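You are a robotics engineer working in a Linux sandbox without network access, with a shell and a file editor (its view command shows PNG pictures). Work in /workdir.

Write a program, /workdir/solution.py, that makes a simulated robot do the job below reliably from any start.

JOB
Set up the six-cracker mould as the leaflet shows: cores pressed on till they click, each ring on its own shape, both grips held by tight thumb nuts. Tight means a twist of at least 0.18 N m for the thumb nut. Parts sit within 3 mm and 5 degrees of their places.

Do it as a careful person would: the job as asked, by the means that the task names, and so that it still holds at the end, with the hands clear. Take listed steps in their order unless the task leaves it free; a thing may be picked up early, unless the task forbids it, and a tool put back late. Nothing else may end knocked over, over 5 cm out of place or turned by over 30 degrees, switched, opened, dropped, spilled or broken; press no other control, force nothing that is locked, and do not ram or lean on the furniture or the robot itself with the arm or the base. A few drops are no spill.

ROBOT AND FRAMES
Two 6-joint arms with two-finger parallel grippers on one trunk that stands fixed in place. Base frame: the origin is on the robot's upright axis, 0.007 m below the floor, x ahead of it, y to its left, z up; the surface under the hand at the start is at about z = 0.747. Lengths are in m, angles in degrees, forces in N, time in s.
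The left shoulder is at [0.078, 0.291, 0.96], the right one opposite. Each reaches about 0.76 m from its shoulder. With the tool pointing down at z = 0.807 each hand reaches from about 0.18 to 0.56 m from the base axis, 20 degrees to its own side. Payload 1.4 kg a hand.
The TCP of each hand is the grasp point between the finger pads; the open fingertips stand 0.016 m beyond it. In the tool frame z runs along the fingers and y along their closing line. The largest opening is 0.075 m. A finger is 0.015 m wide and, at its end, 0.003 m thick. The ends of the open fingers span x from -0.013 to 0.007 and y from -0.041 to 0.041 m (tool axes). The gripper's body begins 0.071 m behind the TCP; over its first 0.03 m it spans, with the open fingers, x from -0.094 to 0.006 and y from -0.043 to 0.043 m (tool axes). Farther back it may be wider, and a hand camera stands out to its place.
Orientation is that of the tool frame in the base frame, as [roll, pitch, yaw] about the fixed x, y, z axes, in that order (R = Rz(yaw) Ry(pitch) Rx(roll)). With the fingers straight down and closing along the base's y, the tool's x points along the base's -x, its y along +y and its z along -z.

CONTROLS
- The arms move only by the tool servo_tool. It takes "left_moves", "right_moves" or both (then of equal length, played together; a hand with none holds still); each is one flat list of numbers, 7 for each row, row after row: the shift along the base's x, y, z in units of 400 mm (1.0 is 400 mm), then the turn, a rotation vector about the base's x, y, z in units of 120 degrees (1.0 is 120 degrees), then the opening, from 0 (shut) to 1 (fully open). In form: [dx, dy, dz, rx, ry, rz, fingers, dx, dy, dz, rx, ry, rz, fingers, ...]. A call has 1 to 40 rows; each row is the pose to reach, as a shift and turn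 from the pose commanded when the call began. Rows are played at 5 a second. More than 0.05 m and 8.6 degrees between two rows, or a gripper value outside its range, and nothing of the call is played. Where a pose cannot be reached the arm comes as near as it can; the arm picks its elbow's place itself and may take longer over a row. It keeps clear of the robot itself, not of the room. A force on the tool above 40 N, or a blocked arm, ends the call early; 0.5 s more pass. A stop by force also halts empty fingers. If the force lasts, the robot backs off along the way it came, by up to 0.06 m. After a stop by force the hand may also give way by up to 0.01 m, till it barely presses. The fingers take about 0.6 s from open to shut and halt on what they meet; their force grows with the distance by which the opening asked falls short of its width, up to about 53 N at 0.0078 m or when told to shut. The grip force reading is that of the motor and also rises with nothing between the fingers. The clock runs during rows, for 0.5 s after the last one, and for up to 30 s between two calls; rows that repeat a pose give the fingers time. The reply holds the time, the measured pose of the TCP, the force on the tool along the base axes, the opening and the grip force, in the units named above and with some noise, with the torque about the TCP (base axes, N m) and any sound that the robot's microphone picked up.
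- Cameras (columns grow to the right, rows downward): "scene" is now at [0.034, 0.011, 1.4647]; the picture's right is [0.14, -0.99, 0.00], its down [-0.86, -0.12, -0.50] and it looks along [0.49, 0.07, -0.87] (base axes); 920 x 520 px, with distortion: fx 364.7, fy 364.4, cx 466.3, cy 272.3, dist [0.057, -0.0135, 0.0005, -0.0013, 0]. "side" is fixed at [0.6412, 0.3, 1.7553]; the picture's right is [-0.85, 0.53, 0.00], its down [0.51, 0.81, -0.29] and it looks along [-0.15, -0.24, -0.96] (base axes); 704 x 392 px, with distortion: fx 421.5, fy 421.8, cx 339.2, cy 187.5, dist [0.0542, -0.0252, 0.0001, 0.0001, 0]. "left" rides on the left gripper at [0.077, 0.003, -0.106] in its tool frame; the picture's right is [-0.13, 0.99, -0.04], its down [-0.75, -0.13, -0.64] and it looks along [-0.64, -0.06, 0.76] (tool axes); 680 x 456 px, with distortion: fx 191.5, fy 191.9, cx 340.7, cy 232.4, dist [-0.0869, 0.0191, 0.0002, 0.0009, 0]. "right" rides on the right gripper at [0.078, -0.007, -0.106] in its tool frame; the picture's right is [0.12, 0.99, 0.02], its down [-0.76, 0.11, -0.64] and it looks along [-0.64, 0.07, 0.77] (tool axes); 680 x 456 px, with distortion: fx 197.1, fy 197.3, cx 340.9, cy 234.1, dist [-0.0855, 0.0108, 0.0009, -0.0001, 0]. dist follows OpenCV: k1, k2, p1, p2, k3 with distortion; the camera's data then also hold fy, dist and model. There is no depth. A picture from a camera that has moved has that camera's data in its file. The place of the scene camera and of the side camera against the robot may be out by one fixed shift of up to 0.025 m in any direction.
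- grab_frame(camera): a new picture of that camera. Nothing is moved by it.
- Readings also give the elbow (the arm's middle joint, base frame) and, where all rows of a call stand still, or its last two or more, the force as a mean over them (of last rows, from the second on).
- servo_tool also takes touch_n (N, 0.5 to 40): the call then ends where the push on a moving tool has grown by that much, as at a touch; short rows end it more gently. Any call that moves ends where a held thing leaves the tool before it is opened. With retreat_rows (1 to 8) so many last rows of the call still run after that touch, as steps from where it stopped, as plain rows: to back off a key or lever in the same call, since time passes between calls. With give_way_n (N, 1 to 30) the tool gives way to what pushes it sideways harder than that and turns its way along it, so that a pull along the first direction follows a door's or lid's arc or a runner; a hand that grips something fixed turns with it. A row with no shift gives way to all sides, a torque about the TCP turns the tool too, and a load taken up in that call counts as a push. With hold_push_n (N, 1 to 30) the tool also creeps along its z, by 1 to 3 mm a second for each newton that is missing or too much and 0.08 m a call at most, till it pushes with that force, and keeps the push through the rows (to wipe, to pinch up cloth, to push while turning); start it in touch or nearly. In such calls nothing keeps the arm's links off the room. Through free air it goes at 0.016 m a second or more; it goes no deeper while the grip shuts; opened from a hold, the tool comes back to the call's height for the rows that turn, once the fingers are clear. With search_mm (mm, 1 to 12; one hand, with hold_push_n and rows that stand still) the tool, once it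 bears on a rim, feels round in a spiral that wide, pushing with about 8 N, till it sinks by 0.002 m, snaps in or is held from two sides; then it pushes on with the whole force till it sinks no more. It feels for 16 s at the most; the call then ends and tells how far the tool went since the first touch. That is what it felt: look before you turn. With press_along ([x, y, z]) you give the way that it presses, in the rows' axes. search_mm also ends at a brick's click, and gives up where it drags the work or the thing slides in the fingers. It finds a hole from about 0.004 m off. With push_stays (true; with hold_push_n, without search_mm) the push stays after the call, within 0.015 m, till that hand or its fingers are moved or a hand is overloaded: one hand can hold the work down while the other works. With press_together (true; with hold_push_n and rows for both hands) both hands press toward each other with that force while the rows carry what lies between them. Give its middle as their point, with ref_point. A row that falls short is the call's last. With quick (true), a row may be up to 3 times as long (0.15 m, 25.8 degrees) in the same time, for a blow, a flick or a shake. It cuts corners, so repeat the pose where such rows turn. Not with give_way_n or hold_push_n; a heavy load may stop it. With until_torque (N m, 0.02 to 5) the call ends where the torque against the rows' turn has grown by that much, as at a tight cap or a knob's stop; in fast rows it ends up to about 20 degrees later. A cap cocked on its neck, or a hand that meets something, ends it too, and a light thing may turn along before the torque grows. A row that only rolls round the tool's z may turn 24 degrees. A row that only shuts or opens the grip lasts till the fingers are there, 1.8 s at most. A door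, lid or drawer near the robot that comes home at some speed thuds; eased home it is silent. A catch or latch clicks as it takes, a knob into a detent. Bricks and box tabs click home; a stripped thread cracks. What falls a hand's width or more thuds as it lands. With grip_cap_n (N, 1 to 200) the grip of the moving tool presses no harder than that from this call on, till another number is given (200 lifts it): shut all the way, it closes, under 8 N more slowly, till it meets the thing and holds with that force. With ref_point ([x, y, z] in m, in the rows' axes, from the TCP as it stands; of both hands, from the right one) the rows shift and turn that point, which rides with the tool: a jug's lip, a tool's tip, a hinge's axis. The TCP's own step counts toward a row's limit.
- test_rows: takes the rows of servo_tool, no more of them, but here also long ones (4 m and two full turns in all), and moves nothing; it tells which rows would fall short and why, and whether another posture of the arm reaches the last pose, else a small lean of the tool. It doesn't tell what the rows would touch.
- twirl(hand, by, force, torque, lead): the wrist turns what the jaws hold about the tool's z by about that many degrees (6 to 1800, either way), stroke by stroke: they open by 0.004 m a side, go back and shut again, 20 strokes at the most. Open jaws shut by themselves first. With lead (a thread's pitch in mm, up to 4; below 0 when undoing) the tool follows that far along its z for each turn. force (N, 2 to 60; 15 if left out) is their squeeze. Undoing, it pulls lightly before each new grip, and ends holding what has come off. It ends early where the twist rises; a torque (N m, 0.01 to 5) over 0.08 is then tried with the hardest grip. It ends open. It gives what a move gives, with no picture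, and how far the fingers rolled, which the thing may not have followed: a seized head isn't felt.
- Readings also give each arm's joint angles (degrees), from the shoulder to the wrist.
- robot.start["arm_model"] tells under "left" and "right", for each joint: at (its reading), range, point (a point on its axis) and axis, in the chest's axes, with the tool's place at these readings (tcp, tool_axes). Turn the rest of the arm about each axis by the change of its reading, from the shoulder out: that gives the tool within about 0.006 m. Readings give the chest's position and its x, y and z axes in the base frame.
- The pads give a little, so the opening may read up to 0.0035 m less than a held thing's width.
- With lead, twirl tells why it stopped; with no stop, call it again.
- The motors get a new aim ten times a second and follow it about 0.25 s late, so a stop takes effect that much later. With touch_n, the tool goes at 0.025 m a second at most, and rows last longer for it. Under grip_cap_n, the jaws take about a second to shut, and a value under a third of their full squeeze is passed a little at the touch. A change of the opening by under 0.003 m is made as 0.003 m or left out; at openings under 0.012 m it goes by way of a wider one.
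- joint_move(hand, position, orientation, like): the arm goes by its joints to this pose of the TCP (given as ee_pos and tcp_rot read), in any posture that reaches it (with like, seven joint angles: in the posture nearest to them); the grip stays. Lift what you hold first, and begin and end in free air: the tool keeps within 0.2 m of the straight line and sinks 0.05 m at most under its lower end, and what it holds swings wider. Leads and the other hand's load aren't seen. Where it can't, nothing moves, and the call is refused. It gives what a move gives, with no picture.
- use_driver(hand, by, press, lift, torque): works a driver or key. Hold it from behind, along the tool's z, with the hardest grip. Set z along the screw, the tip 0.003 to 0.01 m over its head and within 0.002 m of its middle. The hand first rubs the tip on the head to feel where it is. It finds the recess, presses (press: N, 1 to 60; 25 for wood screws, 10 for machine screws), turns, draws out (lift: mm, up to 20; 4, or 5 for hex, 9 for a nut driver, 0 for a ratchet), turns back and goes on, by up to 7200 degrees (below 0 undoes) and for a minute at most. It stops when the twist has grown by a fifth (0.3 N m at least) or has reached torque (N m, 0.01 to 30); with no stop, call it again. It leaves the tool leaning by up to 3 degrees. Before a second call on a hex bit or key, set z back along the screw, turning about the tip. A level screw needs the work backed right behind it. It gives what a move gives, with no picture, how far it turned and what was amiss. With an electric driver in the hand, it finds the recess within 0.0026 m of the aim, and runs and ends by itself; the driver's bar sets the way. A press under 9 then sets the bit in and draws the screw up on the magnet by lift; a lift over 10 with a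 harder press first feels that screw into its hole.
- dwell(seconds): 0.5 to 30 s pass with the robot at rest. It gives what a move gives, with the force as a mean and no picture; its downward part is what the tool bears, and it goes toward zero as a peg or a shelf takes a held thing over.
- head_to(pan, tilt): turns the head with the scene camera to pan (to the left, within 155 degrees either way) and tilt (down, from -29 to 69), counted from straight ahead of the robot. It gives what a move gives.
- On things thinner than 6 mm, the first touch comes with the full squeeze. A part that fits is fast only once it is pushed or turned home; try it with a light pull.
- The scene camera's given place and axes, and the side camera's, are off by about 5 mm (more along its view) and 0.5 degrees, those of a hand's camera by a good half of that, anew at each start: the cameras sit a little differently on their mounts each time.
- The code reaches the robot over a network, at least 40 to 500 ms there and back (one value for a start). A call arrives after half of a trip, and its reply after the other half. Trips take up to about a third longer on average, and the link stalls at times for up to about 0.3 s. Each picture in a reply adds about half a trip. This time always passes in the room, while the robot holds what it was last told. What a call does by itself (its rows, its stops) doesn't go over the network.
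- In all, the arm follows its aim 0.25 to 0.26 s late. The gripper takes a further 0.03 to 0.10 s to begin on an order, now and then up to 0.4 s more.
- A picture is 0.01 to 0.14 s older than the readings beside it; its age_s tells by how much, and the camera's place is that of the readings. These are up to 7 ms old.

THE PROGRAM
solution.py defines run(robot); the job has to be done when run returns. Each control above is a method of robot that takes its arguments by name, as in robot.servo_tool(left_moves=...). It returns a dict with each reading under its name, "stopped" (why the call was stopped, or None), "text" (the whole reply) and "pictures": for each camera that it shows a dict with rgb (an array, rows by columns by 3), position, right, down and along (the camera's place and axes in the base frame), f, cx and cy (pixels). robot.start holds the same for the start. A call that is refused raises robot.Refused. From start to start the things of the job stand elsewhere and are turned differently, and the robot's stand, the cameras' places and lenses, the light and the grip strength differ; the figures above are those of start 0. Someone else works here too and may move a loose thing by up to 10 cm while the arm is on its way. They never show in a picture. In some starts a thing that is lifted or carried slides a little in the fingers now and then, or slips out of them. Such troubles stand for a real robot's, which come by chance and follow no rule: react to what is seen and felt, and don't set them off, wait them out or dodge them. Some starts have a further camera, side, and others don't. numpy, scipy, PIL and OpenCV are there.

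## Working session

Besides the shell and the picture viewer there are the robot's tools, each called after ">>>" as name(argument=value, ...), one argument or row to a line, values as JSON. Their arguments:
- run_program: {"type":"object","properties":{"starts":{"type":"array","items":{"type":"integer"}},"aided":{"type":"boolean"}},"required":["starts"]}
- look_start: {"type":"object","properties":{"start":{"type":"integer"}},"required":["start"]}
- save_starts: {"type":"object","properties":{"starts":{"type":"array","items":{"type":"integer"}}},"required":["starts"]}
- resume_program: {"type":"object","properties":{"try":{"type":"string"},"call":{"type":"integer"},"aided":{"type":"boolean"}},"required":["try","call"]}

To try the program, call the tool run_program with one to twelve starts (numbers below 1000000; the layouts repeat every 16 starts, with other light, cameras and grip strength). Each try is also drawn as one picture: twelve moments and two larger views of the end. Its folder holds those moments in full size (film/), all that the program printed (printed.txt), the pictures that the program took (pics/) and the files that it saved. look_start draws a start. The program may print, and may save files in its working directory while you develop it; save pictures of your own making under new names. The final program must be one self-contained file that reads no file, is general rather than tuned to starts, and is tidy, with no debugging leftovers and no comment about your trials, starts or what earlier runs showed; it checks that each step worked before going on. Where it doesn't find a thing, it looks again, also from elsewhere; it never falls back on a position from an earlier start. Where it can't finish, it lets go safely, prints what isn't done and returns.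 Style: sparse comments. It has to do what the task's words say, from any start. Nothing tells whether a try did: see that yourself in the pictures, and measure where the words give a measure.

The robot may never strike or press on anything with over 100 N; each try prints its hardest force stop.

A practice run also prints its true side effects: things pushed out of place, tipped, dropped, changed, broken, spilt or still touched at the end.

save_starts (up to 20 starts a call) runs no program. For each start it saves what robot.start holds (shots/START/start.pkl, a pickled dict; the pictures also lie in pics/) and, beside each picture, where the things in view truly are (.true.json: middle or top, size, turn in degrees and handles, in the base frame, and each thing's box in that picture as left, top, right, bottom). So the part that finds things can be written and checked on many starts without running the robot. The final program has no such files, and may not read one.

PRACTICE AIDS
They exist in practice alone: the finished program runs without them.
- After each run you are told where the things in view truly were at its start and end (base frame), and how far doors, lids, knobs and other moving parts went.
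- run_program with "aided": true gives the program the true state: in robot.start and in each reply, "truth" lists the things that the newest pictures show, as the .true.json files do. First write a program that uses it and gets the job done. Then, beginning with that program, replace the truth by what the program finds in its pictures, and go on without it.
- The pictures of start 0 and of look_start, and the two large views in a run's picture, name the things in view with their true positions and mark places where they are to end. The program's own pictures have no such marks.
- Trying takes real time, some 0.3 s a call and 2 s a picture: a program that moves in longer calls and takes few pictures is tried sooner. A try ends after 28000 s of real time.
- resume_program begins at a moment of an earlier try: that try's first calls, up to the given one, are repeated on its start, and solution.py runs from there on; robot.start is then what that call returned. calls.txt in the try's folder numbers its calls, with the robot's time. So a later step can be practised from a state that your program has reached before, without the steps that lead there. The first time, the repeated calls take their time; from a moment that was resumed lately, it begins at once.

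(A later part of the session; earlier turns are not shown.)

>>> run_program(
  starts=[224,226,228,229,230,231,232,233,235,237,238,239],
  aided=false,
)

```text
start 224: the program ran to its end; ended at 1660 s after 813 calls; force stops 0; side effects: none; picture: runs/062_start224/film.png
truly, at the start (base frame, m): round ring middle [0.702, 0.274, 0.761], turned -53.0 degrees; six-sided ring middle [0.529, 0.263, 0.765], turned -44.0 degrees; square ring middle [0.452, 0.314, 0.765], turned -28.0 degrees; round ring middle [0.447, -0.223, 0.765], turned -37.0 degrees; six-sided ring middle [0.354, -0.178, 0.765], turned 37.0 degrees; square ring middle [0.57, -0.22, 0.765], turned -106.0 degrees; wooden grip middle [0.429, 0.158, 0.765], turned 63.0 degrees; wooden grip middle [0.37, -0.025, 0.765], turned 86.0 degrees; mould core middle [0.393, 0.211, 0.764], turned 46.0 degrees; mould core middle [0.292, 0.14, 0.755], turned -129.0 degrees; mould core middle [0.332, 0.107, 0.768], turned 144.0 degrees; mould core middle [0.322, 0.064, 0.764], turned 60.0 degrees; mould core middle [0.316, -0.01, 0.764], turned 74.0 degrees; mould core middle [0.319, -0.083, 0.764], turned -97.0 degrees; thumb nut middle [0.322, 0.266, 0.754], turned -180.0 degrees; thumb nut middle [0.277, -0.143, 0.763], turned 152.0 degrees
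truly, at the end (base frame, m): round ring middle [0.511, 0.11, 0.781], turned -96.0 degrees; six-sided ring middle [0.572, 0.021, 0.781], turned -41.0 degrees; square ring middle [0.587, 0.095, 0.781], turned -11.0 degrees; round ring middle [0.556, -0.053, 0.781], turned -19.0 degrees; six-sided ring middle [0.497, 0.036, 0.781], turned 78.0 degrees; square ring middle [0.481, -0.037, 0.781], turned -101.0 degrees; wooden grip middle [0.562, 0.166, 0.781], turned -12.0 degrees; wooden grip middle [0.505, -0.109, 0.781], turned -12.0 degrees; mould core middle [0.512, 0.11, 0.79], turned 163.0 degrees; mould core middle [0.587, 0.094, 0.79], turned 138.0 degrees; mould core middle [0.497, 0.036, 0.79], turned 151.0 degrees; mould core middle [0.557, -0.053, 0.79], turned -165.0 degrees; mould core middle [0.481, -0.037, 0.79], turned -176.0 degrees; mould core middle [0.572, 0.021, 0.79], turned 153.0 degrees; thumb nut middle [0.563, 0.166, 0.797], turned 57.0 degrees; thumb nut middle [0.506, -0.109, 0.797], turned -19.0 degrees
The mould is set up.

start 226: the program ran to its end; ended at 1464 s after 828 calls; force stops 0; side effects: none; picture: runs/062_start226/film.png
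truly, at the start (base frame, m): round ring middle [0.391, 0.653, 0.756], turned 146.0 degrees; six-sided ring middle [0.308, 0.602, 0.756], turned 85.0 degrees; square ring middle [0.206, 0.571, 0.756], turned 160.0 degrees; round ring middle [0.611, 0.198, 0.756], turned -159.0 degrees; six-sided ring middle [0.503, 0.168, 0.756], turned -169.0 degrees; square ring middle [0.69, 0.289, 0.756], turned -59.0 degrees; wooden grip middle [0.324, 0.396, 0.756], turned 127.0 degrees; wooden grip middle [0.412, 0.259, 0.756], turned 133.0 degrees; mould core middle [0.204, 0.385, 0.755], turned -61.0 degrees; mould core middle [0.247, 0.347, 0.755], turned 6.0 degrees; mould core middle [0.306, 0.316, 0.755], turned 67.0 degrees; mould core middle [0.312, 0.291, 0.759], turned -175.0 degrees; mould core middle [0.338, 0.25, 0.755], turned 17.0 degrees; mould core middle [0.369, 0.208, 0.755], turned 121.0 degrees; thumb nut middle [0.167, 0.471, 0.753], turned 28.0 degrees; thumb nut middle [0.463, 0.092, 0.753], turned -82.0 degrees
truly, at the end (base frame, m): round ring middle [0.394, 0.47, 0.773], turned 122.0 degrees; six-sided ring middle [0.445, 0.405, 0.773], turned 68.0 degrees; square ring middle [0.461, 0.521, 0.773], turned 38.0 degrees; round ring middle [0.561, 0.391, 0.773], turned -143.0 degrees; six-sided ring middle [0.511, 0.456, 0.773], turned -113.0 degrees; square ring middle [0.495, 0.34, 0.773], turned -52.0 degrees; wooden grip middle [0.384, 0.552, 0.773], turned -142.0 degrees; wooden grip middle [0.571, 0.31, 0.773], turned -142.0 degrees; mould core middle [0.445, 0.405, 0.783], turned -109.0 degrees; mould core middle [0.394, 0.47, 0.783], turned 125.0 degrees; mould core middle [0.461, 0.522, 0.783], turned -65.0 degrees; mould core middle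 [0.511, 0.457, 0.783], turned -53.0 degrees; mould core middle [0.495, 0.34, 0.783], turned -72.0 degrees; mould core middle [0.562, 0.392, 0.783], turned -82.0 degrees; thumb nut middle [0.384, 0.552, 0.791], turned 6.0 degrees; thumb nut middle [0.572, 0.309, 0.791], turned 5.0 degrees
Trying again: the fingers did not close on a yellow ring
Trying again: a nut is not where it was seen
The mould is set up.

start 228: the program ran to its end; ended at 1593 s after 798 calls; force stops 0; side effects: none; picture: runs/062_start228/film.png
truly, at the start (base frame, m): round ring middle [0.467, 0.299, 0.767], turned -84.0 degrees; six-sided ring middle [0.548, 0.28, 0.767], turned -96.0 degrees; square ring middle [0.615, 0.246, 0.767], turned 77.0 degrees; round ring middle [0.439, -0.221, 0.764], turned -111.0 degrees; six-sided ring middle [0.381, -0.139, 0.767], turned -138.0 degrees; square ring middle [0.589, -0.201, 0.765], turned -151.0 degrees; wooden grip middle [0.405, 0.166, 0.767], turned 43.0 degrees; wooden grip middle [0.387, -0.026, 0.767], turned -105.0 degrees; mould core middle [0.347, 0.277, 0.765], turned -12.0 degrees; mould core middle [0.291, 0.192, 0.756], turned 122.0 degrees; mould core middle [0.347, 0.109, 0.765], turned 48.0 degrees; mould core middle [0.341, 0.06, 0.765], turned 150.0 degrees; mould core middle [0.331, 0.036, 0.77], turned -178.0 degrees; mould core middle [0.323, -0.055, 0.765], turned 61.0 degrees; thumb nut middle [0.39, 0.327, 0.764], turned -62.0 degrees; thumb nut middle [0.283, -0.089, 0.764], turned -142.0 degrees
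truly, at the end (base frame, m): round ring middle [0.508, 0.137, 0.782], turned -113.0 degrees; six-sided ring middle [0.571, 0.047, 0.782], turned -101.0 degrees; square ring middle [0.586, 0.122, 0.782], turned 79.0 degrees; round ring middle [0.556, -0.03, 0.782], turned -29.0 degrees; six-sided ring middle [0.494, 0.062, 0.782], turned -101.0 degrees; square ring middle [0.479, -0.015, 0.782], turned -101.0 degrees; wooden grip middle [0.561, 0.196, 0.782], turned -11.0 degrees; wooden grip middle [0.504, -0.088, 0.782], turned 169.0 degrees; mould core middle [0.509, 0.137, 0.792], turned 54.0 degrees; mould core middle [0.494, 0.061, 0.792], turned 87.0 degrees; mould core middle [0.571, 0.046, 0.792], turned 123.0 degrees; mould core middle [0.556, -0.03, 0.792], turned 167.0 degrees; mould core middle [0.479, -0.014, 0.792], turned 148.0 degrees; mould core middle [0.586, 0.122, 0.792], turned 132.0 degrees; thumb nut middle [0.561, 0.195, 0.8], turned -84.0 degrees; thumb nut middle [0.505, -0.088, 0.8], turned 154.0 degrees
The mould is set up.

start 229: the program ran to its end; ended at 1653 s after 896 calls; force stops 0; side effects: none; picture: runs/062_start229/film.png
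truly, at the start (base frame, m): round ring middle [0.749, 0.284, 0.761], turned 88.0 degrees; six-sided ring middle [0.627, 0.28, 0.761], turned 144.0 degrees; square ring middle [0.534, 0.273, 0.761], turned 117.0 degrees; round ring middle [0.654, -0.209, 0.761], turned 178.0 degrees; six-sided ring middle [0.559, -0.214, 0.761], turned 175.0 degrees; square ring middle [0.758, -0.208, 0.761], turned 137.0 degrees; wooden grip middle [0.537, 0.156, 0.761], turned -121.0 degrees; wooden grip middle [0.537, -0.034, 0.761], turned 89.0 degrees; mould core middle [0.461, 0.25, 0.76], turned 13.0 degrees; mould core middle [0.447, 0.185, 0.76], turned -25.0 degrees; mould core middle [0.452, 0.1, 0.764], turned 116.0 degrees; mould core middle [0.447, 0.033, 0.764], turned -163.0 degrees; mould core middle [0.458, -0.01, 0.76], turned -20.0 degrees; mould core middle [0.478, -0.064, 0.76], turned -78.0 degrees; thumb nut middle [0.435, 0.29, 0.759], turned 170.0 degrees; thumb nut middle [0.493, -0.108, 0.759], turned -33.0 degrees
truly, at the end (base frame, m): round ring middle [0.637, 0.134, 0.778], turned 66.0 degrees; six-sided ring middle [0.718, 0.056, 0.778], turned 150.0 degrees; square ring middle [0.718, 0.134, 0.778], turned 90.0 degrees; round ring middle [0.719, -0.022, 0.778], turned -163.0 degrees; six-sided ring middle [0.639, 0.055, 0.778], turned -150.0 degrees; square ring middle [0.638, -0.023, 0.778], turned 91.0 degrees; wooden grip middle [0.677, 0.203, 0.777], turned 180.0 degrees; wooden grip middle [0.678, -0.091, 0.777], turned 1.0 degrees; mould core middle [0.718, 0.134, 0.788], turned -144.0 degrees; mould core middle [0.719, -0.023, 0.788], turned -110.0 degrees; mould core middle [0.638, 0.134, 0.788], turned 143.0 degrees; mould core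 middle [0.638, 0.056, 0.788], turned -137.0 degrees; mould core middle [0.638, -0.023, 0.788], turned 131.0 degrees; mould core middle [0.719, 0.056, 0.788], turned 112.0 degrees; thumb nut middle [0.678, 0.202, 0.795], turned 68.0 degrees; thumb nut middle [0.679, -0.091, 0.795], turned -156.0 degrees
Trying again: a core is not where it was seen
The mould is set up.

start 230: the program ran to its end; ended at 1581 s after 798 calls; force stops 0; side effects: none; picture: runs/062_start230/film.png
truly, at the start (base frame, m): round ring middle [0.696, 0.31, 0.76], turned -23.0 degrees; six-sided ring middle [0.636, -0.218, 0.76], turned -76.0 degrees; square ring middle [0.463, 0.271, 0.76], turned -60.0 degrees; round ring middle [0.583, 0.294, 0.76], turned -171.0 degrees; six-sided ring middle [0.513, -0.242, 0.76], turned -154.0 degrees; square ring middle [0.721, -0.154, 0.76], turned -99.0 degrees; wooden grip middle [0.488, 0.125, 0.76], turned -113.0 degrees; wooden grip middle [0.502, -0.054, 0.76], turned 114.0 degrees; mould core middle [0.381, 0.198, 0.759], turned 108.0 degrees; mould core middle [0.385, 0.132, 0.759], turned 9.0 degrees; mould core middle [0.413, 0.08, 0.763], turned -142.0 degrees; mould core middle [0.428, -0.01, 0.763], turned 91.0 degrees; mould core middle [0.447, -0.06, 0.763], turned -136.0 degrees; mould core middle [0.446, -0.114, 0.763], turned 116.0 degrees; thumb nut middle [0.378, 0.283, 0.758], turned 103.0 degrees; thumb nut middle [0.442, -0.204, 0.758], turned 163.0 degrees
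truly, at the end (base frame, m): round ring middle [0.676, -0.024, 0.776], turned -59.0 degrees; six-sided ring middle [0.669, 0.051, 0.776], turned -85.0 degrees; square ring middle [0.662, 0.127, 0.776], turned -84.0 degrees; round ring middle [0.585, 0.12, 0.776], turned 143.0 degrees; six-sided ring middle [0.592, 0.044, 0.776], turned -85.0 degrees; square ring middle [0.599, -0.031, 0.776], turned -85.0 degrees; wooden grip middle [0.643, -0.093, 0.775], turned -175.0 degrees; wooden grip middle [0.617, 0.188, 0.775], turned -175.0 degrees; mould core middle [0.662, 0.127, 0.785], turned -122.0 degrees; mould core middle [0.585, 0.119, 0.785], turned -139.0 degrees; mould core middle [0.676, -0.024, 0.785], turned 177.0 degrees; mould core middle [0.669, 0.052, 0.785], turned 103.0 degrees; mould core middle [0.592, 0.044, 0.785], turned -134.0 degrees; mould core middle [0.599, -0.031, 0.785], turned 106.0 degrees; thumb nut middle [0.618, 0.188, 0.792], turned 71.0 degrees; thumb nut middle [0.644, -0.092, 0.792], turned 128.0 degrees
The mould is set up.

start 231: the program ran to its end; ended at 1538 s after 846 calls; force stops 0; side effects: none; picture: runs/062_start231/film.png
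truly, at the start (base frame, m): round ring middle [0.685, 0.311, 0.755], turned -26.0 degrees; six-sided ring middle [0.583, 0.3, 0.755], turned 72.0 degrees; square ring middle [0.588, -0.198, 0.755], turned -132.0 degrees; round ring middle [0.451, 0.269, 0.755], turned -106.0 degrees; six-sided ring middle [0.492, -0.261, 0.755], turned -145.0 degrees; square ring middle [0.746, -0.21, 0.755], turned 14.0 degrees; wooden grip middle [0.459, 0.098, 0.755], turned 102.0 degrees; wooden grip middle [0.489, -0.046, 0.755], turned 79.0 degrees; mould core middle [0.366, 0.205, 0.754], turned -39.0 degrees; mould core middle [0.425, 0.112, 0.754], turned 34.0 degrees; mould core middle [0.404, 0.038, 0.758], turned -7.0 degrees; mould core middle [0.424, -0.02, 0.758], turned 28.0 degrees; mould core middle [0.421, -0.077, 0.758], turned -166.0 degrees; mould core middle [0.421, -0.11, 0.758], turned -89.0 degrees; thumb nut middle [0.37, 0.286, 0.752], turned 60.0 degrees; thumb nut middle [0.436, -0.198, 0.752], turned 114.0 degrees
truly, at the end (base frame, m): round ring middle [0.657, -0.039, 0.771], turned -69.0 degrees; six-sided ring middle [0.65, 0.039, 0.771], turned 35.0 degrees; square ring middle [0.576, -0.046, 0.771], turned -175.0 degrees; round ring middle [0.563, 0.111, 0.771], turned -130.0 degrees; six-sided ring middle [0.569, 0.032, 0.771], turned -145.0 degrees; square ring middle [0.644, 0.118, 0.771], turned 95.0 degrees; wooden grip middle [0.597, 0.183, 0.771], turned -175.0 degrees; wooden grip middle [0.622, -0.112, 0.771], turned 5.0 degrees; mould core middle [0.651, 0.039, 0.781], turned 164.0 degrees; mould core middle [0.657, -0.04, 0.781], turned 176.0 degrees; mould core middle [0.563, 0.111, 0.781], turned 17.0 degrees; mould core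 middle [0.644, 0.118, 0.781], turned 54.0 degrees; mould core middle [0.576, -0.046, 0.781], turned -162.0 degrees; mould core middle [0.57, 0.032, 0.781], turned -46.0 degrees; thumb nut middle [0.598, 0.183, 0.788], turned 103.0 degrees; thumb nut middle [0.622, -0.112, 0.788], turned 170.0 degrees
Trying again: the hand does not find the plate
The mould is set up.

start 232: the program ran to its end; ended at 2407 s after 1124 calls; force stops 0; side effects: none; picture: runs/062_start232/film.png
truly, at the start (base frame, m): round ring middle [0.728, 0.065, 0.763], turned -46.0 degrees; six-sided ring middle [0.63, -0.36, 0.763], turned -85.0 degrees; square ring middle [0.581, 0.121, 0.763], turned 152.0 degrees; round ring middle [0.508, -0.363, 0.763], turned 65.0 degrees; six-sided ring middle [0.653, 0.072, 0.763], turned 95.0 degrees; square ring middle [0.694, -0.394, 0.763], turned 58.0 degrees; wooden grip middle [0.515, -0.062, 0.763], turned 98.0 degrees; wooden grip middle [0.514, -0.244, 0.763], turned 91.0 degrees; mould core middle [0.421, -0.003, 0.753], turned -99.0 degrees; mould core middle [0.405, -0.082, 0.753], turned 113.0 degrees; mould core middle [0.435, -0.131, 0.762], turned 28.0 degrees; mould core middle [0.478, -0.139, 0.766], turned 131.0 degrees; mould core middle [0.481, -0.26, 0.762], turned 22.0 degrees; mould core middle [0.45, -0.307, 0.762], turned 28.0 degrees; thumb nut middle [0.427, 0.056, 0.754], turned -147.0 degrees; thumb nut middle [0.44, -0.378, 0.761], turned -8.0 degrees
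truly, at the end (base frame, m): round ring middle [0.621, -0.07, 0.779], turned -74.0 degrees; six-sided ring middle [0.616, -0.147, 0.779], turned -94.0 degrees; square ring middle [0.699, -0.077, 0.778], turned 86.0 degrees; round ring middle [0.687, -0.228, 0.778], turned 83.0 degrees; six-sided ring middle [0.693, -0.152, 0.778], turned 27.0 degrees; square ring middle [0.61, -0.222, 0.779], turned 86.0 degrees; wooden grip middle [0.665, -0.007, 0.778], turned 176.0 degrees; wooden grip middle [0.644, -0.291, 0.778], turned -4.0 degrees; mould core middle [0.616, -0.146, 0.788], turned 103.0 degrees; mould core middle [0.622, -0.071, 0.788], turned -142.0 degrees; mould core middle [0.611, -0.222, 0.788], turned -138.0 degrees; mould core middle [0.688, -0.227, 0.788], turned 117.0 degrees; mould core middle [0.693, -0.152, 0.788], turned -172.0 degrees; mould core middle [0.699, -0.077, 0.788], turned 161.0 degrees; thumb nut middle [0.665, -0.008, 0.795], turned -72.0 degrees; thumb nut middle [0.644, -0.29, 0.795], turned 75.0 degrees
Trying again: the left nut does not get tight
Trying again: the left nut does not get tight
The mould is set up.

start 233: the program ran to its end; ended at 1622 s after 884 calls; force stops 0; side effects: none; picture: runs/062_start233/film.png
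truly, at the start (base frame, m): round ring middle [0.679, 0.222, 0.752], turned -143.0 degrees; six-sided ring middle [0.606, 0.209, 0.752], turned -127.0 degrees; square ring middle [0.487, 0.237, 0.752], turned 57.0 degrees; round ring middle [0.557, -0.271, 0.752], turned 48.0 degrees; six-sided ring middle [0.483, -0.234, 0.752], turned -98.0 degrees; square ring middle [0.677, -0.283, 0.752], turned 77.0 degrees; wooden grip middle [0.466, 0.083, 0.752], turned 97.0 degrees; wooden grip middle [0.465, -0.09, 0.752], turned 72.0 degrees; mould core middle [0.416, 0.155, 0.751], turned -12.0 degrees; mould core middle [0.369, 0.125, 0.751], turned 96.0 degrees; mould core middle [0.387, 0.025, 0.751], turned -17.0 degrees; mould core middle [0.389, -0.017, 0.755], turned 151.0 degrees; mould core middle [0.385, -0.093, 0.755], turned 63.0 degrees; mould core middle [0.391, -0.135, 0.751], turned -53.0 degrees; thumb nut middle [0.432, 0.254, 0.749], turned -15.0 degrees; thumb nut middle [0.397, -0.178, 0.749], turned -105.0 degrees
truly, at the end (base frame, m): round ring middle [0.585, 0.066, 0.769], turned -157.0 degrees; six-sided ring middle [0.666, -0.02, 0.769], turned -93.0 degrees; square ring middle [0.67, 0.062, 0.769], turned 88.0 degrees; round ring middle [0.663, -0.103, 0.769], turned 72.0 degrees; six-sided ring middle [0.582, -0.017, 0.769], turned -32.0 degrees; square ring middle [0.578, -0.1, 0.769], turned 88.0 degrees; wooden grip middle [0.631, 0.136, 0.769], turned 178.0 degrees; wooden grip middle [0.617, -0.173, 0.769], turned -3.0 degrees; mould core middle [0.67, 0.062, 0.779], turned 53.0 degrees; mould core middle [0.579, -0.099, 0.779], turned 133.0 degrees; mould core middle [0.582, -0.017, 0.779], turned 111.0 degrees; mould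 core middle [0.586, 0.066, 0.779], turned 175.0 degrees; mould core middle [0.663, -0.103, 0.779], turned 31.0 degrees; mould core middle [0.667, -0.02, 0.779], turned -97.0 degrees; thumb nut middle [0.631, 0.136, 0.787], turned 50.0 degrees; thumb nut middle [0.618, -0.173, 0.787], turned -49.0 degrees
The mould is set up.

start 235: the program ran to its end; ended at 1541 s after 827 calls; force stops 0; side effects: none; picture: runs/062_start235/film.png
truly, at the start (base frame, m): round ring middle [0.67, 0.436, 0.758], turned 39.0 degrees; six-sided ring middle [0.553, 0.4, 0.761], turned 18.0 degrees; square ring middle [0.56, -0.07, 0.761], turned -64.0 degrees; round ring middle [0.462, 0.37, 0.761], turned 54.0 degrees; six-sided ring middle [0.656, -0.127, 0.761], turned 76.0 degrees; square ring middle [0.713, -0.043, 0.761], turned -109.0 degrees; wooden grip middle [0.485, 0.209, 0.761], turned 114.0 degrees; wooden grip middle [0.501, 0.045, 0.761], turned 107.0 degrees; mould core middle [0.412, 0.297, 0.76], turned -37.0 degrees; mould core middle [0.401, 0.176, 0.764], turned 92.0 degrees; mould core middle [0.42, 0.139, 0.764], turned -136.0 degrees; mould core middle [0.44, 0.082, 0.764], turned -105.0 degrees; mould core middle [0.459, 0.043, 0.76], turned -57.0 degrees; mould core middle [0.447, -0.014, 0.764], turned 179.0 degrees; thumb nut middle [0.375, 0.332, 0.759], turned 171.0 degrees; thumb nut middle [0.476, -0.131, 0.759], turned -161.0 degrees
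truly, at the end (base frame, m): round ring middle [0.678, 0.082, 0.777], turned -19.0 degrees; six-sided ring middle [0.586, 0.136, 0.777], turned -17.0 degrees; square ring middle [0.603, 0.063, 0.777], turned -76.0 degrees; round ring middle [0.569, 0.209, 0.777], turned 18.0 degrees; six-sided ring middle [0.66, 0.154, 0.777], turned 43.0 degrees; square ring middle [0.643, 0.226, 0.777], turned -77.0 degrees; wooden grip middle [0.591, 0.281, 0.777], turned -167.0 degrees; wooden grip middle [0.655, 0.009, 0.777], turned 13.0 degrees; mould core middle [0.661, 0.154, 0.786], turned -169.0 degrees; mould core middle [0.643, 0.227, 0.786], turned 121.0 degrees; mould core middle [0.569, 0.209, 0.786], turned -109.0 degrees; mould core middle [0.586, 0.136, 0.786], turned -109.0 degrees; mould core middle [0.678, 0.081, 0.786], turned 167.0 degrees; mould core middle [0.604, 0.064, 0.786], turned -174.0 degrees; thumb nut middle [0.591, 0.281, 0.793], turned -171.0 degrees; thumb nut middle [0.656, 0.009, 0.793], turned -159.0 degrees
The mould is set up.

start 237: the program ran to its end; ended at 1695 s after 857 calls; force stops 0; side effects: none; picture: runs/062_start237/film.png
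truly, at the start (base frame, m): round ring middle [0.697, -0.03, 0.762], turned -116.0 degrees; six-sided ring middle [0.565, -0.003, 0.765], turned -139.0 degrees; square ring middle [0.509, -0.493, 0.765], turned 164.0 degrees; round ring middle [0.45, -0.021, 0.765], turned 164.0 degrees; six-sided ring middle [0.407, -0.451, 0.765], turned 161.0 degrees; square ring middle [0.613, -0.535, 0.765], turned -32.0 degrees; wooden grip middle [0.438, -0.173, 0.765], turned -88.0 degrees; wooden grip middle [0.415, -0.333, 0.765], turned 86.0 degrees; mould core middle [0.372, -0.127, 0.764], turned -30.0 degrees; mould core middle [0.3, -0.17, 0.755], turned 177.0 degrees; mould core middle [0.352, -0.249, 0.769], turned -17.0 degrees; mould core middle [0.36, -0.292, 0.764], turned -12.0 degrees; mould core middle [0.328, -0.315, 0.769], turned -10.0 degrees; mould core middle [0.325, -0.427, 0.764], turned -46.0 degrees; thumb nut middle [0.374, -0.044, 0.763], turned 67.0 degrees; thumb nut middle [0.34, -0.454, 0.763], turned -7.0 degrees
truly, at the end (base frame, m): round ring middle [0.588, -0.352, 0.782], turned -155.0 degrees; six-sided ring middle [0.597, -0.272, 0.782], turned -157.0 degrees; square ring middle [0.505, -0.342, 0.782], turned 174.0 degrees; round ring middle [0.524, -0.182, 0.782], turned 136.0 degrees; six-sided ring middle [0.515, -0.262, 0.782], turned -157.0 degrees; square ring middle [0.607, -0.191, 0.782], turned -7.0 degrees; wooden grip middle [0.573, -0.116, 0.782], turned 174.0 degrees; wooden grip middle [0.538, -0.418, 0.782], turned -7.0 degrees; mould core middle [0.607, -0.191, 0.793], turned 97.0 degrees; mould core middle [0.525, -0.181, 0.793], turned 22.0 degrees; mould core middle [0.515, -0.262, 0.793], turned -33.0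 degrees; mould core middle [0.598, -0.272, 0.793], turned 133.0 degrees; mould core middle [0.506, -0.343, 0.793], turned -19.0 degrees; mould core middle [0.588, -0.352, 0.793], turned 36.0 degrees; thumb nut middle [0.574, -0.116, 0.8], turned 132.0 degrees; thumb nut middle [0.539, -0.418, 0.8], turned 127.0 degrees
The mould is set up.

start 238: the program ran to its end; ended at 1678 s after 900 calls; force stops 0; side effects: none; picture: runs/062_start238/film.png
truly, at the start (base frame, m): round ring middle [0.748, 0.341, 0.747], turned 97.0 degrees; six-sided ring middle [0.592, 0.312, 0.75], turned 22.0 degrees; square ring middle [0.506, 0.322, 0.75], turned 57.0 degrees; round ring middle [0.692, -0.183, 0.75], turned -96.0 degrees; six-sided ring middle [0.577, -0.132, 0.75], turned 57.0 degrees; square ring middle [0.789, -0.125, 0.75], turned -34.0 degrees; wooden grip middle [0.506, 0.184, 0.75], turned -86.0 degrees; wooden grip middle [0.539, -0.024, 0.75], turned 89.0 degrees; mould core middle [0.438, 0.188, 0.749], turned 38.0 degrees; mould core middle [0.382, 0.163, 0.741], turned -117.0 degrees; mould core middle [0.429, 0.096, 0.753], turned 24.0 degrees; mould core middle [0.437, 0.026, 0.753], turned 149.0 degrees; mould core middle [0.472, -0.031, 0.749], turned -18.0 degrees; mould core middle [0.468, -0.087, 0.753], turned 35.0 degrees; thumb nut middle [0.419, 0.363, 0.748], turned 128.0 degrees; thumb nut middle [0.497, -0.162, 0.748], turned -35.0 degrees
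truly, at the end (base frame, m): round ring middle [0.601, 0.163, 0.767], turned 55.0 degrees; six-sided ring middle [0.609, 0.085, 0.767], turned -25.0 degrees; square ring middle [0.682, 0.17, 0.767], turned 95.0 degrees; round ring middle [0.697, 0.012, 0.767], turned -75.0 degrees; six-sided ring middle [0.69, 0.091, 0.767], turned 35.0 degrees; square ring middle [0.616, 0.005, 0.767], turned -85.0 degrees; wooden grip middle [0.636, 0.236, 0.767], turned 5.0 degrees; wooden grip middle [0.662, -0.06, 0.767], turned 5.0 degrees; mould core middle [0.69, 0.091, 0.777], turned 147.0 degrees; mould core middle [0.609, 0.084, 0.777], turned -166.0 degrees; mould core middle [0.683, 0.17, 0.777], turned 63.0 degrees; mould core middle [0.602, 0.163, 0.777], turned 164.0 degrees; mould core middle [0.697, 0.012, 0.777], turned 114.0 degrees; mould core middle [0.616, 0.005, 0.777], turned 54.0 degrees; thumb nut middle [0.636, 0.236, 0.784], turned -132.0 degrees; thumb nut middle [0.662, -0.06, 0.784], turned 117.0 degrees
Trying again: stopped in row 5 (left hand): the held thing left the tool; the commanded pose is now the measured one
Trying again: the hand does not get to a core
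Trying again: stopped in row 4 (right hand): the held thing left the tool; the commanded pose is now the measured one
The mould is set up.

start 239: the program ran to its end; ended at 1587 s after 881 calls; force stops 0; side effects: none; picture: runs/062_start239/film.png
truly, at the start (base frame, m): round ring middle [0.635, 0.226, 0.767], turned -86.0 degrees; six-sided ring middle [0.768, 0.288, 0.767], turned 142.0 degrees; square ring middle [0.522, 0.234, 0.767], turned 96.0 degrees; round ring middle [0.664, -0.234, 0.767], turned 177.0 degrees; six-sided ring middle [0.562, -0.261, 0.767], turned 77.0 degrees; square ring middle [0.762, -0.219, 0.767], turned -95.0 degrees; wooden grip middle [0.55, 0.079, 0.767], turned -71.0 degrees; wooden grip middle [0.534, -0.113, 0.767], turned 129.0 degrees; mould core middle [0.425, 0.168, 0.766], turned -15.0 degrees; mould core middle [0.431, 0.122, 0.766], turned -177.0 degrees; mould core middle [0.461, 0.06, 0.766], turned 12.0 degrees; mould core middle [0.467, -0.023, 0.766], turned 52.0 degrees; mould core middle [0.455, -0.076, 0.766], turned -162.0 degrees; mould core middle [0.47, -0.115, 0.766], turned -97.0 degrees; thumb nut middle [0.442, 0.251, 0.764], turned 112.0 degrees; thumb nut middle [0.451, -0.251, 0.764], turned -161.0 degrees
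truly, at the end (base frame, m): round ring middle [0.639, 0.076, 0.783], turned -107.0 degrees; six-sided ring middle [0.721, -0.001, 0.783], turned 91.0 degrees; square ring middle [0.719, 0.078, 0.783], turned 91.0 degrees; round ring middle [0.722, -0.079, 0.783], turned -172.0 degrees; six-sided ring middle [0.64, -0.002, 0.783], turned 151.0 degrees; square ring middle [0.642, -0.081, 0.783], turned -89.0 degrees; wooden grip middle [0.683, -0.149, 0.783], turned -179.0 degrees; wooden grip middle [0.677, 0.145, 0.783], turned -180.0 degrees; mould core middle [0.642, -0.081, 0.793], turned 132.0 degrees; mould core middle [0.639, 0.076, 0.793], turned -157.0 degrees; mould core middle [0.72, 0.078, 0.793], turned 36.0 degrees; mould core middle [0.721, -0.001, 0.793], turned -97.0 degrees; mould core middle [0.641, -0.002, 0.793], turned 128.0 degrees; mould core middle [0.722, -0.079, 0.793], turned 56.0 degrees; thumb nut middle [0.678, 0.145, 0.8], turned -25.0 degrees; thumb nut middle [0.683, -0.148, 0.8], turned 117.0 degrees
The mould is set up.
```

```bash
cd /workdir; python3 dev/w1.py 062
```

```text
start224 070_scene.png plate 0 mm -0.0 deg, board 0 mm -0.0 deg
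start226 037_scene.png plate 0 mm -0.1 deg, board 0 mm 0.0 deg
start228 070_scene.png plate 1 mm 0.1 deg, board 0 mm -0.0 deg
start229 068_scene.png plate 13 mm 0.4 deg, board 4 mm 0.3 deg
start230 068_scene.png plate 13 mm -0.2 deg, board 6 mm -0.4 deg
start231 068_scene.png plate 18 mm -1.6 deg, board 7 mm -1.3 deg
start232 070_scene.png plate 8 mm -0.2 deg, board 2 mm 0.2 deg
start233 068_scene.png plate 5 mm 0.1 deg, board 0 mm 0.3 deg
start235 068_scene.png plate 8 mm -0.3 deg, board 1 mm -0.3 deg
start237 071_scene.png plate 2 mm -1.6 deg, board 2 mm -1.5 deg
start238 068_scene.png plate 9 mm -1.5 deg, board 5 mm -1.0 deg
start239 068_scene.png plate 9 mm -1.0 deg, board 5 mm -1.0 deg
```

```bash
cd /workdir && ls runs/062_start232; grep -n "twirl" runs/062_start232/calls.txt | cut -c1-260 | tail -70; grep -n "def tighten" -A75 solution.py
```

```text
calls.txt
film
film.png
pics
printed.txt
solution.py
2269:    def tighten(self, seat):
2270-        """Runs a nut down its stud, stroke by stroke, and twists it tight."""
2271-        nut = seat.part
2272-        pinch = seat.place[:3, 3] + nut.pinch + (0.002 - self.bench.k * NUT_TRAVEL) * UP
2273-        arm, lean, azimuths = Planner(self.bench, self.hands, nut).stroke(apply(self.bench.plate, pinch))
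2274-        opening = arm.opening = nut.width() + 0.014
2275-        hand_at = self.circle_nut(arm, pinch, lean, azimuths)
2276-        arm.land(hand_at(azimuths[0]))
2277-        turned_by, idle_twists, limit = 0.0, [0.08], 0.21
2278-        for _ in range(60):
2279-            if not arm.clasp(nut.width(), 40):
2280-                break
2281-            stopped = servo({arm: arm.tracing(hand_at(azimuths), 2)}, may_stop=True, until_torque=limit)["stopped"]
2282-            turned_by += wrap(azimuths[0] - azimuth_of(arm.tool))
2283-            if stopped or arm.twist > np.median(idle_twists) + 0.12:
2284-                start, limit = min(azimuths.mean() + rad(25), azimuths[0]), min(limit + 0.03, 0.3)
2285-                self.swing_back(arm, hand_at, start, opening)
2286-                end = max(start - rad(70), azimuths[-1])
2287-                seat.done = self.twist_tight(arm, hand_at, start, end, np.median(idle_twists))
2288-            else:
2289-                idle_twists.append(arm.twist)
2290-            if seat.done or turned_by > rad(9 * 360):
2291-                break
2292-            self.swing_back(arm, hand_at, azimuths[0], opening)
2293-        self.let_go(arm)
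2294-        self.confirm(arm, seat)
2295-        if not seat.done:
2296-            raise Trouble(f"the {seat} does not get tight")
2297-
2298-    def swing_back(self, arm, hand_at, azimuth, opening):
2299-        """Opens, and turns the hand about a nut to a new azimuth."""
2300-        arm.relax(opening)
2301-        turn = wrap(azimuth - azimuth_of(arm.tool))
2302-        shares = np.linspace(0, 1, int(abs(turn) / rad(7)) + 3)
2303-        heights = 0.005 * np.minimum(3 * np.sin(np.pi * shares), 1)
2304-        servo({arm: arm.tracing([shifted(T, h * UP) for T, h in zip(hand_at(azimuth + (shares - 1) * turn), heights)])})
2305-        for _ in range(3):
2306-            short = hand_at(azimuth)[2, 3] - arm.tool[2, 3]
2307-            if abs(short) > 0.0025:
2308-                servo({arm: [arm.above(arm.aim, short)] * 2})
2309-
2310-    def twist_tight(self, arm, hand_at, start, end, idle_twist):
2311-        """Turns on in small steps until the twist is well over the one asked for; tells whether it got there."""
2312-        arm.fingers(0)
2313-        twists = [0.0]
2314-        for azimuth in np.arange(start, end, -rad(3)):
2315-            if servo({arm: arm.tracing(hand_at(azimuth - rad([0, 3])))}, may_stop=True)["stopped"]:
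2316-                break
2317-            twists.append(arm.twist - max(idle_twist, 0.08))
2318-            if np.mean(twists[-2:]) > FIRM_TWIST or (len(twists) > 6 and max(twists[-3:]) < 0.06):
2319-                break
2320-        return np.mean(twists[-2:]) > FIRM_TWIST
2321-
2322-    def plate_holds(self, distance):
2323-        """How each hand takes the plate to slide it: by a near dowel, or by the grip on that."""
2324-        bench, room = self.bench, Room(self.bench)
2325-        for arm, seat in zip(self.arms, bench.steps[2]):
2326-            height, width = (0.008, 0.036) if seat.part else (0.005, 0.006)
2327-            poses = bench.plate @ hand_pose(bench.k * np.array([-DOWEL_X, -arm.side * STUD_Y, height]), 0, LEANS)
2328-            costs, openings = room.rate(arm, poses, bench.k * width)
2329-            costs[arm.spare(shifted(poses, (distance + 0.015) * bench.plate[:3, 0])) < 0] += 10
2330-            best = (costs + lean_cost(LEANS - rad(25))).argmin()
2331-            if costs[best] == np.inf:
2332-                raise Trouble("there is no room to take the plate")
2333-            yield arm, poses[best], openings[best], bench.k * width
2334-
2335-    def slide_board(self, distance):
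2336-        """Both hands lead the plate away from the robot by a distance, bearing down so that the board goes along."""
2337-        bench, way, holds = self.bench, self.bench.plate[:3, 0], {}
2338-        for arm, T, opening, width in list(self.plate_holds(distance)):
2339-            arm.opening = opening
2340-            self.approach(arm, T, 0.035, alone=False)
2341-            holds[arm] = self.plate_seen(arm.look()) @ inv(bench.plate) @ T
2342-            arm.land(holds[arm])
2343-            if not arm.clasp(width):
2344-                arm.fingers(opening)
```

View /workdir/dev/t.png

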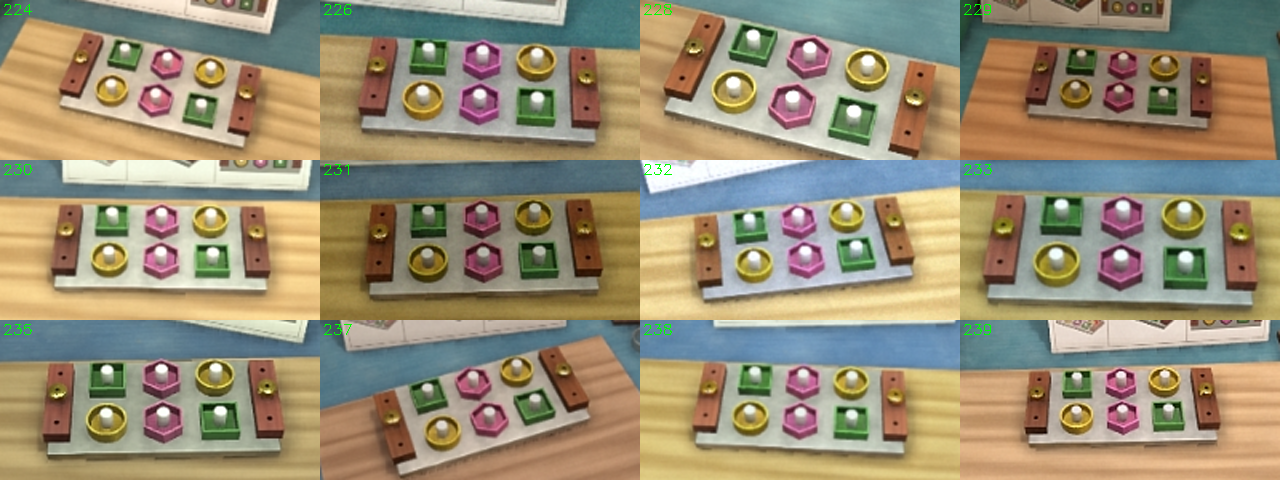

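```bash
cd /workdir && head -c 600 runs/062_start232/calls.txt; echo; sed -n '640,1124p' runs/062_start232/calls.txt | cut -c1-110 | awk 'NR%12==0' | head -45; cat runs/062_start232/printed.txt | cut -c1-300 | tail; ls runs/062_start232/pics | tail -40 | tr '\n' ' '
```

```text
1 0.9 s joint_move
2 3.0 s servo_tool
3 3.8 s joint_move
4 5.9 s servo_tool
5 6.1 s grab_frame
6 7.5 s head_to
7 8.8 s servo_tool
8 12.2 s servo_tool
9 12.4 s grab_frame
10 13.8 s servo_tool
11 14.0 s grab_frame
12 16.1 s servo_tool
13 16.3 s grab_frame
14 17.8 s servo_tool
15 18.0 s grab_frame
16 19.6 s servo_tool
17 19.8 s grab_frame
18 21.9 s servo_tool
19 22.1 s grab_frame
20 23.9 s servo_tool
21 24.1 s grab_frame
22 25.4 s servo_tool
23 25.6 s grab_frame
24 27.5 s servo_tool
25 27.7 s grab_frame
26 29.7 s servo_tool
27 29.9 s grab_frame
28 32.9 s servo_tool
29 33.1 s grab_frame
30 37.0 s 
651 1089.8 s servo_tool
663 1119.3 s servo_tool
675 1159.6 s servo_tool
687 1198.8 s servo_tool
699 1233.6 s servo_tool
711 1274.1 s servo_tool
723 1317.9 s servo_tool
735 1359.2 s servo_tool
747 1384.8 s grab_frame
759 1405.1 s grab_frame
771 1420.7 s servo_tool
783 1438.9 s servo_tool
795 1465.0 s servo_tool
807 1500.2 s servo_tool
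819 1536.0 s servo_tool
831 1572.1 s servo_tool
843 1603.8 s servo_tool
855 1639.3 s servo_tool
867 1674.8 s servo_tool
879 1711.7 s servo_tool
891 1750.7 s servo_tool
903 1785.9 s servo_tool
915 1825.3 s servo_tool
927 1851.5 s servo_tool
939 1882.0 s servo_tool
951 1920.6 s servo_tool
963 1960.3 s servo_tool
975 1994.6 s servo_tool
987 2034.6 s servo_tool
999 2073.5 s servo_tool
1011 2113.0 s servo_tool
1023 2154.5 s servo_tool
1035 2189.9 s servo_tool
1047 2228.6 s servo_tool
1059 2268.3 s servo_tool
1071 2303.0 s servo_tool
1083 2323.9 s servo_tool
1095 2352.3 s servo_tool
1107 2369.4 s grab_frame
1119 2395.4 s servo_tool
Trying again: the left nut does not get tight
Trying again: the left nut does not get tight
The mould is set up.
798_scene.json 798_scene.png 800_left.json 800_left.png 802_left.json 802_left.png 804_left.json 804_left.png 808_left.json 808_left.png 811_left.json 811_left.png 814_left.json 814_left.png 817_left.json 817_left.png 821_left.json 821_left.png 825_left.json 825_left.png 829_left.json 829_left.png 831_scene.json 831_scene.png 833_left.json 833_left.png 835_left.json 835_left.png 837_left.json 837_left.png 973_left.json 973_left.png 977_scene.json 977_scene.png 979_left.json 979_left.png 981_left.json 981_left.png 983_left.json 983_left.png 
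```

```bash
cd /workdir && ls runs/062_start232/pics | grep png | sort -n | awk -F_ '$1>480' | tr '\n' ' '; echo; cat dev/y2.py; sed -n '2225,2268p' solution.py; grep -n "def confirm" -A32 solution.py
```

```text
483_right.png 491_right.png 493_scene.png 495_right.png 498_right.png 501_right.png 504_right.png 507_right.png 511_right.png 513_scene.png 515_right.png 518_right.png 521_right.png 524_right.png 527_right.png 531_right.png 533_scene.png 535_right.png 538_right.png 541_right.png 544_right.png 547_right.png 551_right.png 553_scene.png 555_right.png 558_right.png 561_right.png 564_right.png 567_right.png 571_right.png 573_scene.png 575_right.png 578_right.png 581_right.png 584_right.png 587_right.png 590_right.png 594_right.png 596_scene.png 598_left.png 601_left.png 604_left.png 607_left.png 610_left.png 614_left.png 616_scene.png 618_right.png 621_right.png 624_right.png 627_right.png 630_right.png 633_right.png 637_right.png 639_scene.png 641_left.png 644_left.png 647_left.png 650_left.png 653_left.png 657_left.png 658_left.png 662_left.png 664_scene.png 666_right.png 668_right.png 670_right.png 674_right.png 677_right.png 680_right.png 683_right.png 687_right.png 691_right.png 693_scene.png 695_right.png 697_right.png 699_right.png 796_right.png 798_scene.png 800_left.png 802_left.png 804_left.png 808_left.png 811_left.png 814_left.png 817_left.png 821_left.png 825_left.png 829_left.png 831_scene.png 833_left.png 835_left.png 837_left.png 973_left.png 977_scene.png 979_left.png 981_left.png 983_left.png 1129_left.png 1133_scene.png 1135_right.png 1137_right.png 1139_right.png 1158_right.png 1160_scene.png 1161_scene.png 1162_scene.png 1164_left.png 1168_right.png 1181_scene.png 
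import sys,glob,cv2,numpy as np
d=sys.argv[1];ims=[]
for n in sys.argv[3:]:
    f=[f for f in glob.glob(f'runs/{d}/pics/*.png') if int(f.split('/')[-1].split('_')[0])==int(n)][0];im=cv2.imread(f)
    im=im[90:360,280:640] if 'scene' in f else im[90:360,160:520]
    im=cv2.resize(im,(300,225),interpolation=cv2.INTER_AREA);cv2.putText(im,n,(2,14),0,.5,(0,255,0));ims.append(im)
c=int(sys.argv[2]);ims+=[0*ims[0]]*(-len(ims)%c)
cv2.imwrite('dev/t.png',np.vstack([np.hstack(ims[i:i+c]) for i in range(0,len(ims),c)]))
            arm.bear(home, -4)
            seat.done |= arm.tool[2, 3] < low + 0.004
            arm.bear(home, 3)
        elif arm.gripping:
            arm.wiggle(T, 3)
            arm.bear(home, 8)
        self.let_go(arm)
        self.confirm(arm, seat)

    def confirm(self, arm, seat):
        """Looks whether a part that the hand has left sits as it should."""
        part, view = seat.part, arm.look()
        part.T, place = self.bench.plate @ seat.place, self.plate_seen(view) @ seat.place
        shape = [part.body.filled()] if part.body.wall else part.shape
        fit = Fit([view], shape, place, [0.0007, 0.0007, 0.003, 0.04, 0.04, 0.03], self.bench.solids(part), (6, 4, 2))
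        off = inv(place) @ fit.T
        if fit.merit < (0.2 if seat.small else 0.1) and not seat.done:
            seat.vacate()
            raise Trouble(f"the {seat} has left its place")
        if not seat.small:
            seat.done = off[2, 3] < seat.sunk and tilt_of(off) < rad(4.5)
        if not seat.done and part.kind != "nut":
            raise Trouble(f"the {seat} is not home")

    def put_in(self, move):
        arm, seat = move.arm, move.seat
        home = self.insert(move)
        if seat.kind == "core":
            self.press(arm, seat, home)
        self.let_go(arm)
        self.confirm(arm, seat)

    def circle_nut(self, arm, pinch, lean, azimuths):
        """The hand's pose at a nut for any azimuth. The arm's errors change as it turns, so it looks thrice."""
        points = {}
        for azimuth in np.linspace(azimuths[-1], azimuths[0], 3):
            self.approach(arm, round_nut(apply(self.bench.plate, pinch), azimuth, lean), 0.035)
            with contextlib.suppress(Trouble):
                points[azimuth] = apply(self.plate_seen(arm.look()), pinch)
        if not points:
            raise Trouble("the hand does not find the plate")
        marks, columns = list(points), np.transpose(list(points.values()))
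        return lambda azimuth: round_nut(np.stack([np.interp(azimuth, marks, c) for c in columns], -1), azimuth, lean)

2234:    def confirm(self, arm, seat):
2235-        """Looks whether a part that the hand has left sits as it should."""
2236-        part, view = seat.part, arm.look()
2237-        part.T, place = self.bench.plate @ seat.place, self.plate_seen(view) @ seat.place
2238-        shape = [part.body.filled()] if part.body.wall else part.shape
2239-        fit = Fit([view], shape, place, [0.0007, 0.0007, 0.003, 0.04, 0.04, 0.03], self.bench.solids(part), (6, 4, 2))
2240-        off = inv(place) @ fit.T
2241-        if fit.merit < (0.2 if seat.small else 0.1) and not seat.done:
2242-            seat.vacate()
2243-            raise Trouble(f"the {seat} has left its place")
2244-        if not seat.small:
2245-            seat.done = off[2, 3] < seat.sunk and tilt_of(off) < rad(4.5)
2246-        if not seat.done and part.kind != "nut":
2247-            raise Trouble(f"the {seat} is not home")
2248-
2249-    def put_in(self, move):
2250-        arm, seat = move.arm, move.seat
2251-        home = self.insert(move)
2252-        if seat.kind == "core":
2253-            self.press(arm, seat, home)
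2254-        self.let_go(arm)
2255-        self.confirm(arm, seat)
2256-
2257-    def circle_nut(self, arm, pinch, lean, azimuths):
2258-        """The hand's pose at a nut for any azimuth. The arm's errors change as it turns, so it looks thrice."""
2259-        points = {}
2260-        for azimuth in np.linspace(azimuths[-1], azimuths[0], 3):
2261-            self.approach(arm, round_nut(apply(self.bench.plate, pinch), azimuth, lean), 0.035)
2262-            with contextlib.suppress(Trouble):
2263-                points[azimuth] = apply(self.plate_seen(arm.look()), pinch)
2264-        if not points:
2265-            raise Trouble("the hand does not find the plate")
2266-        marks, columns = list(points), np.transpose(list(points.values()))
```

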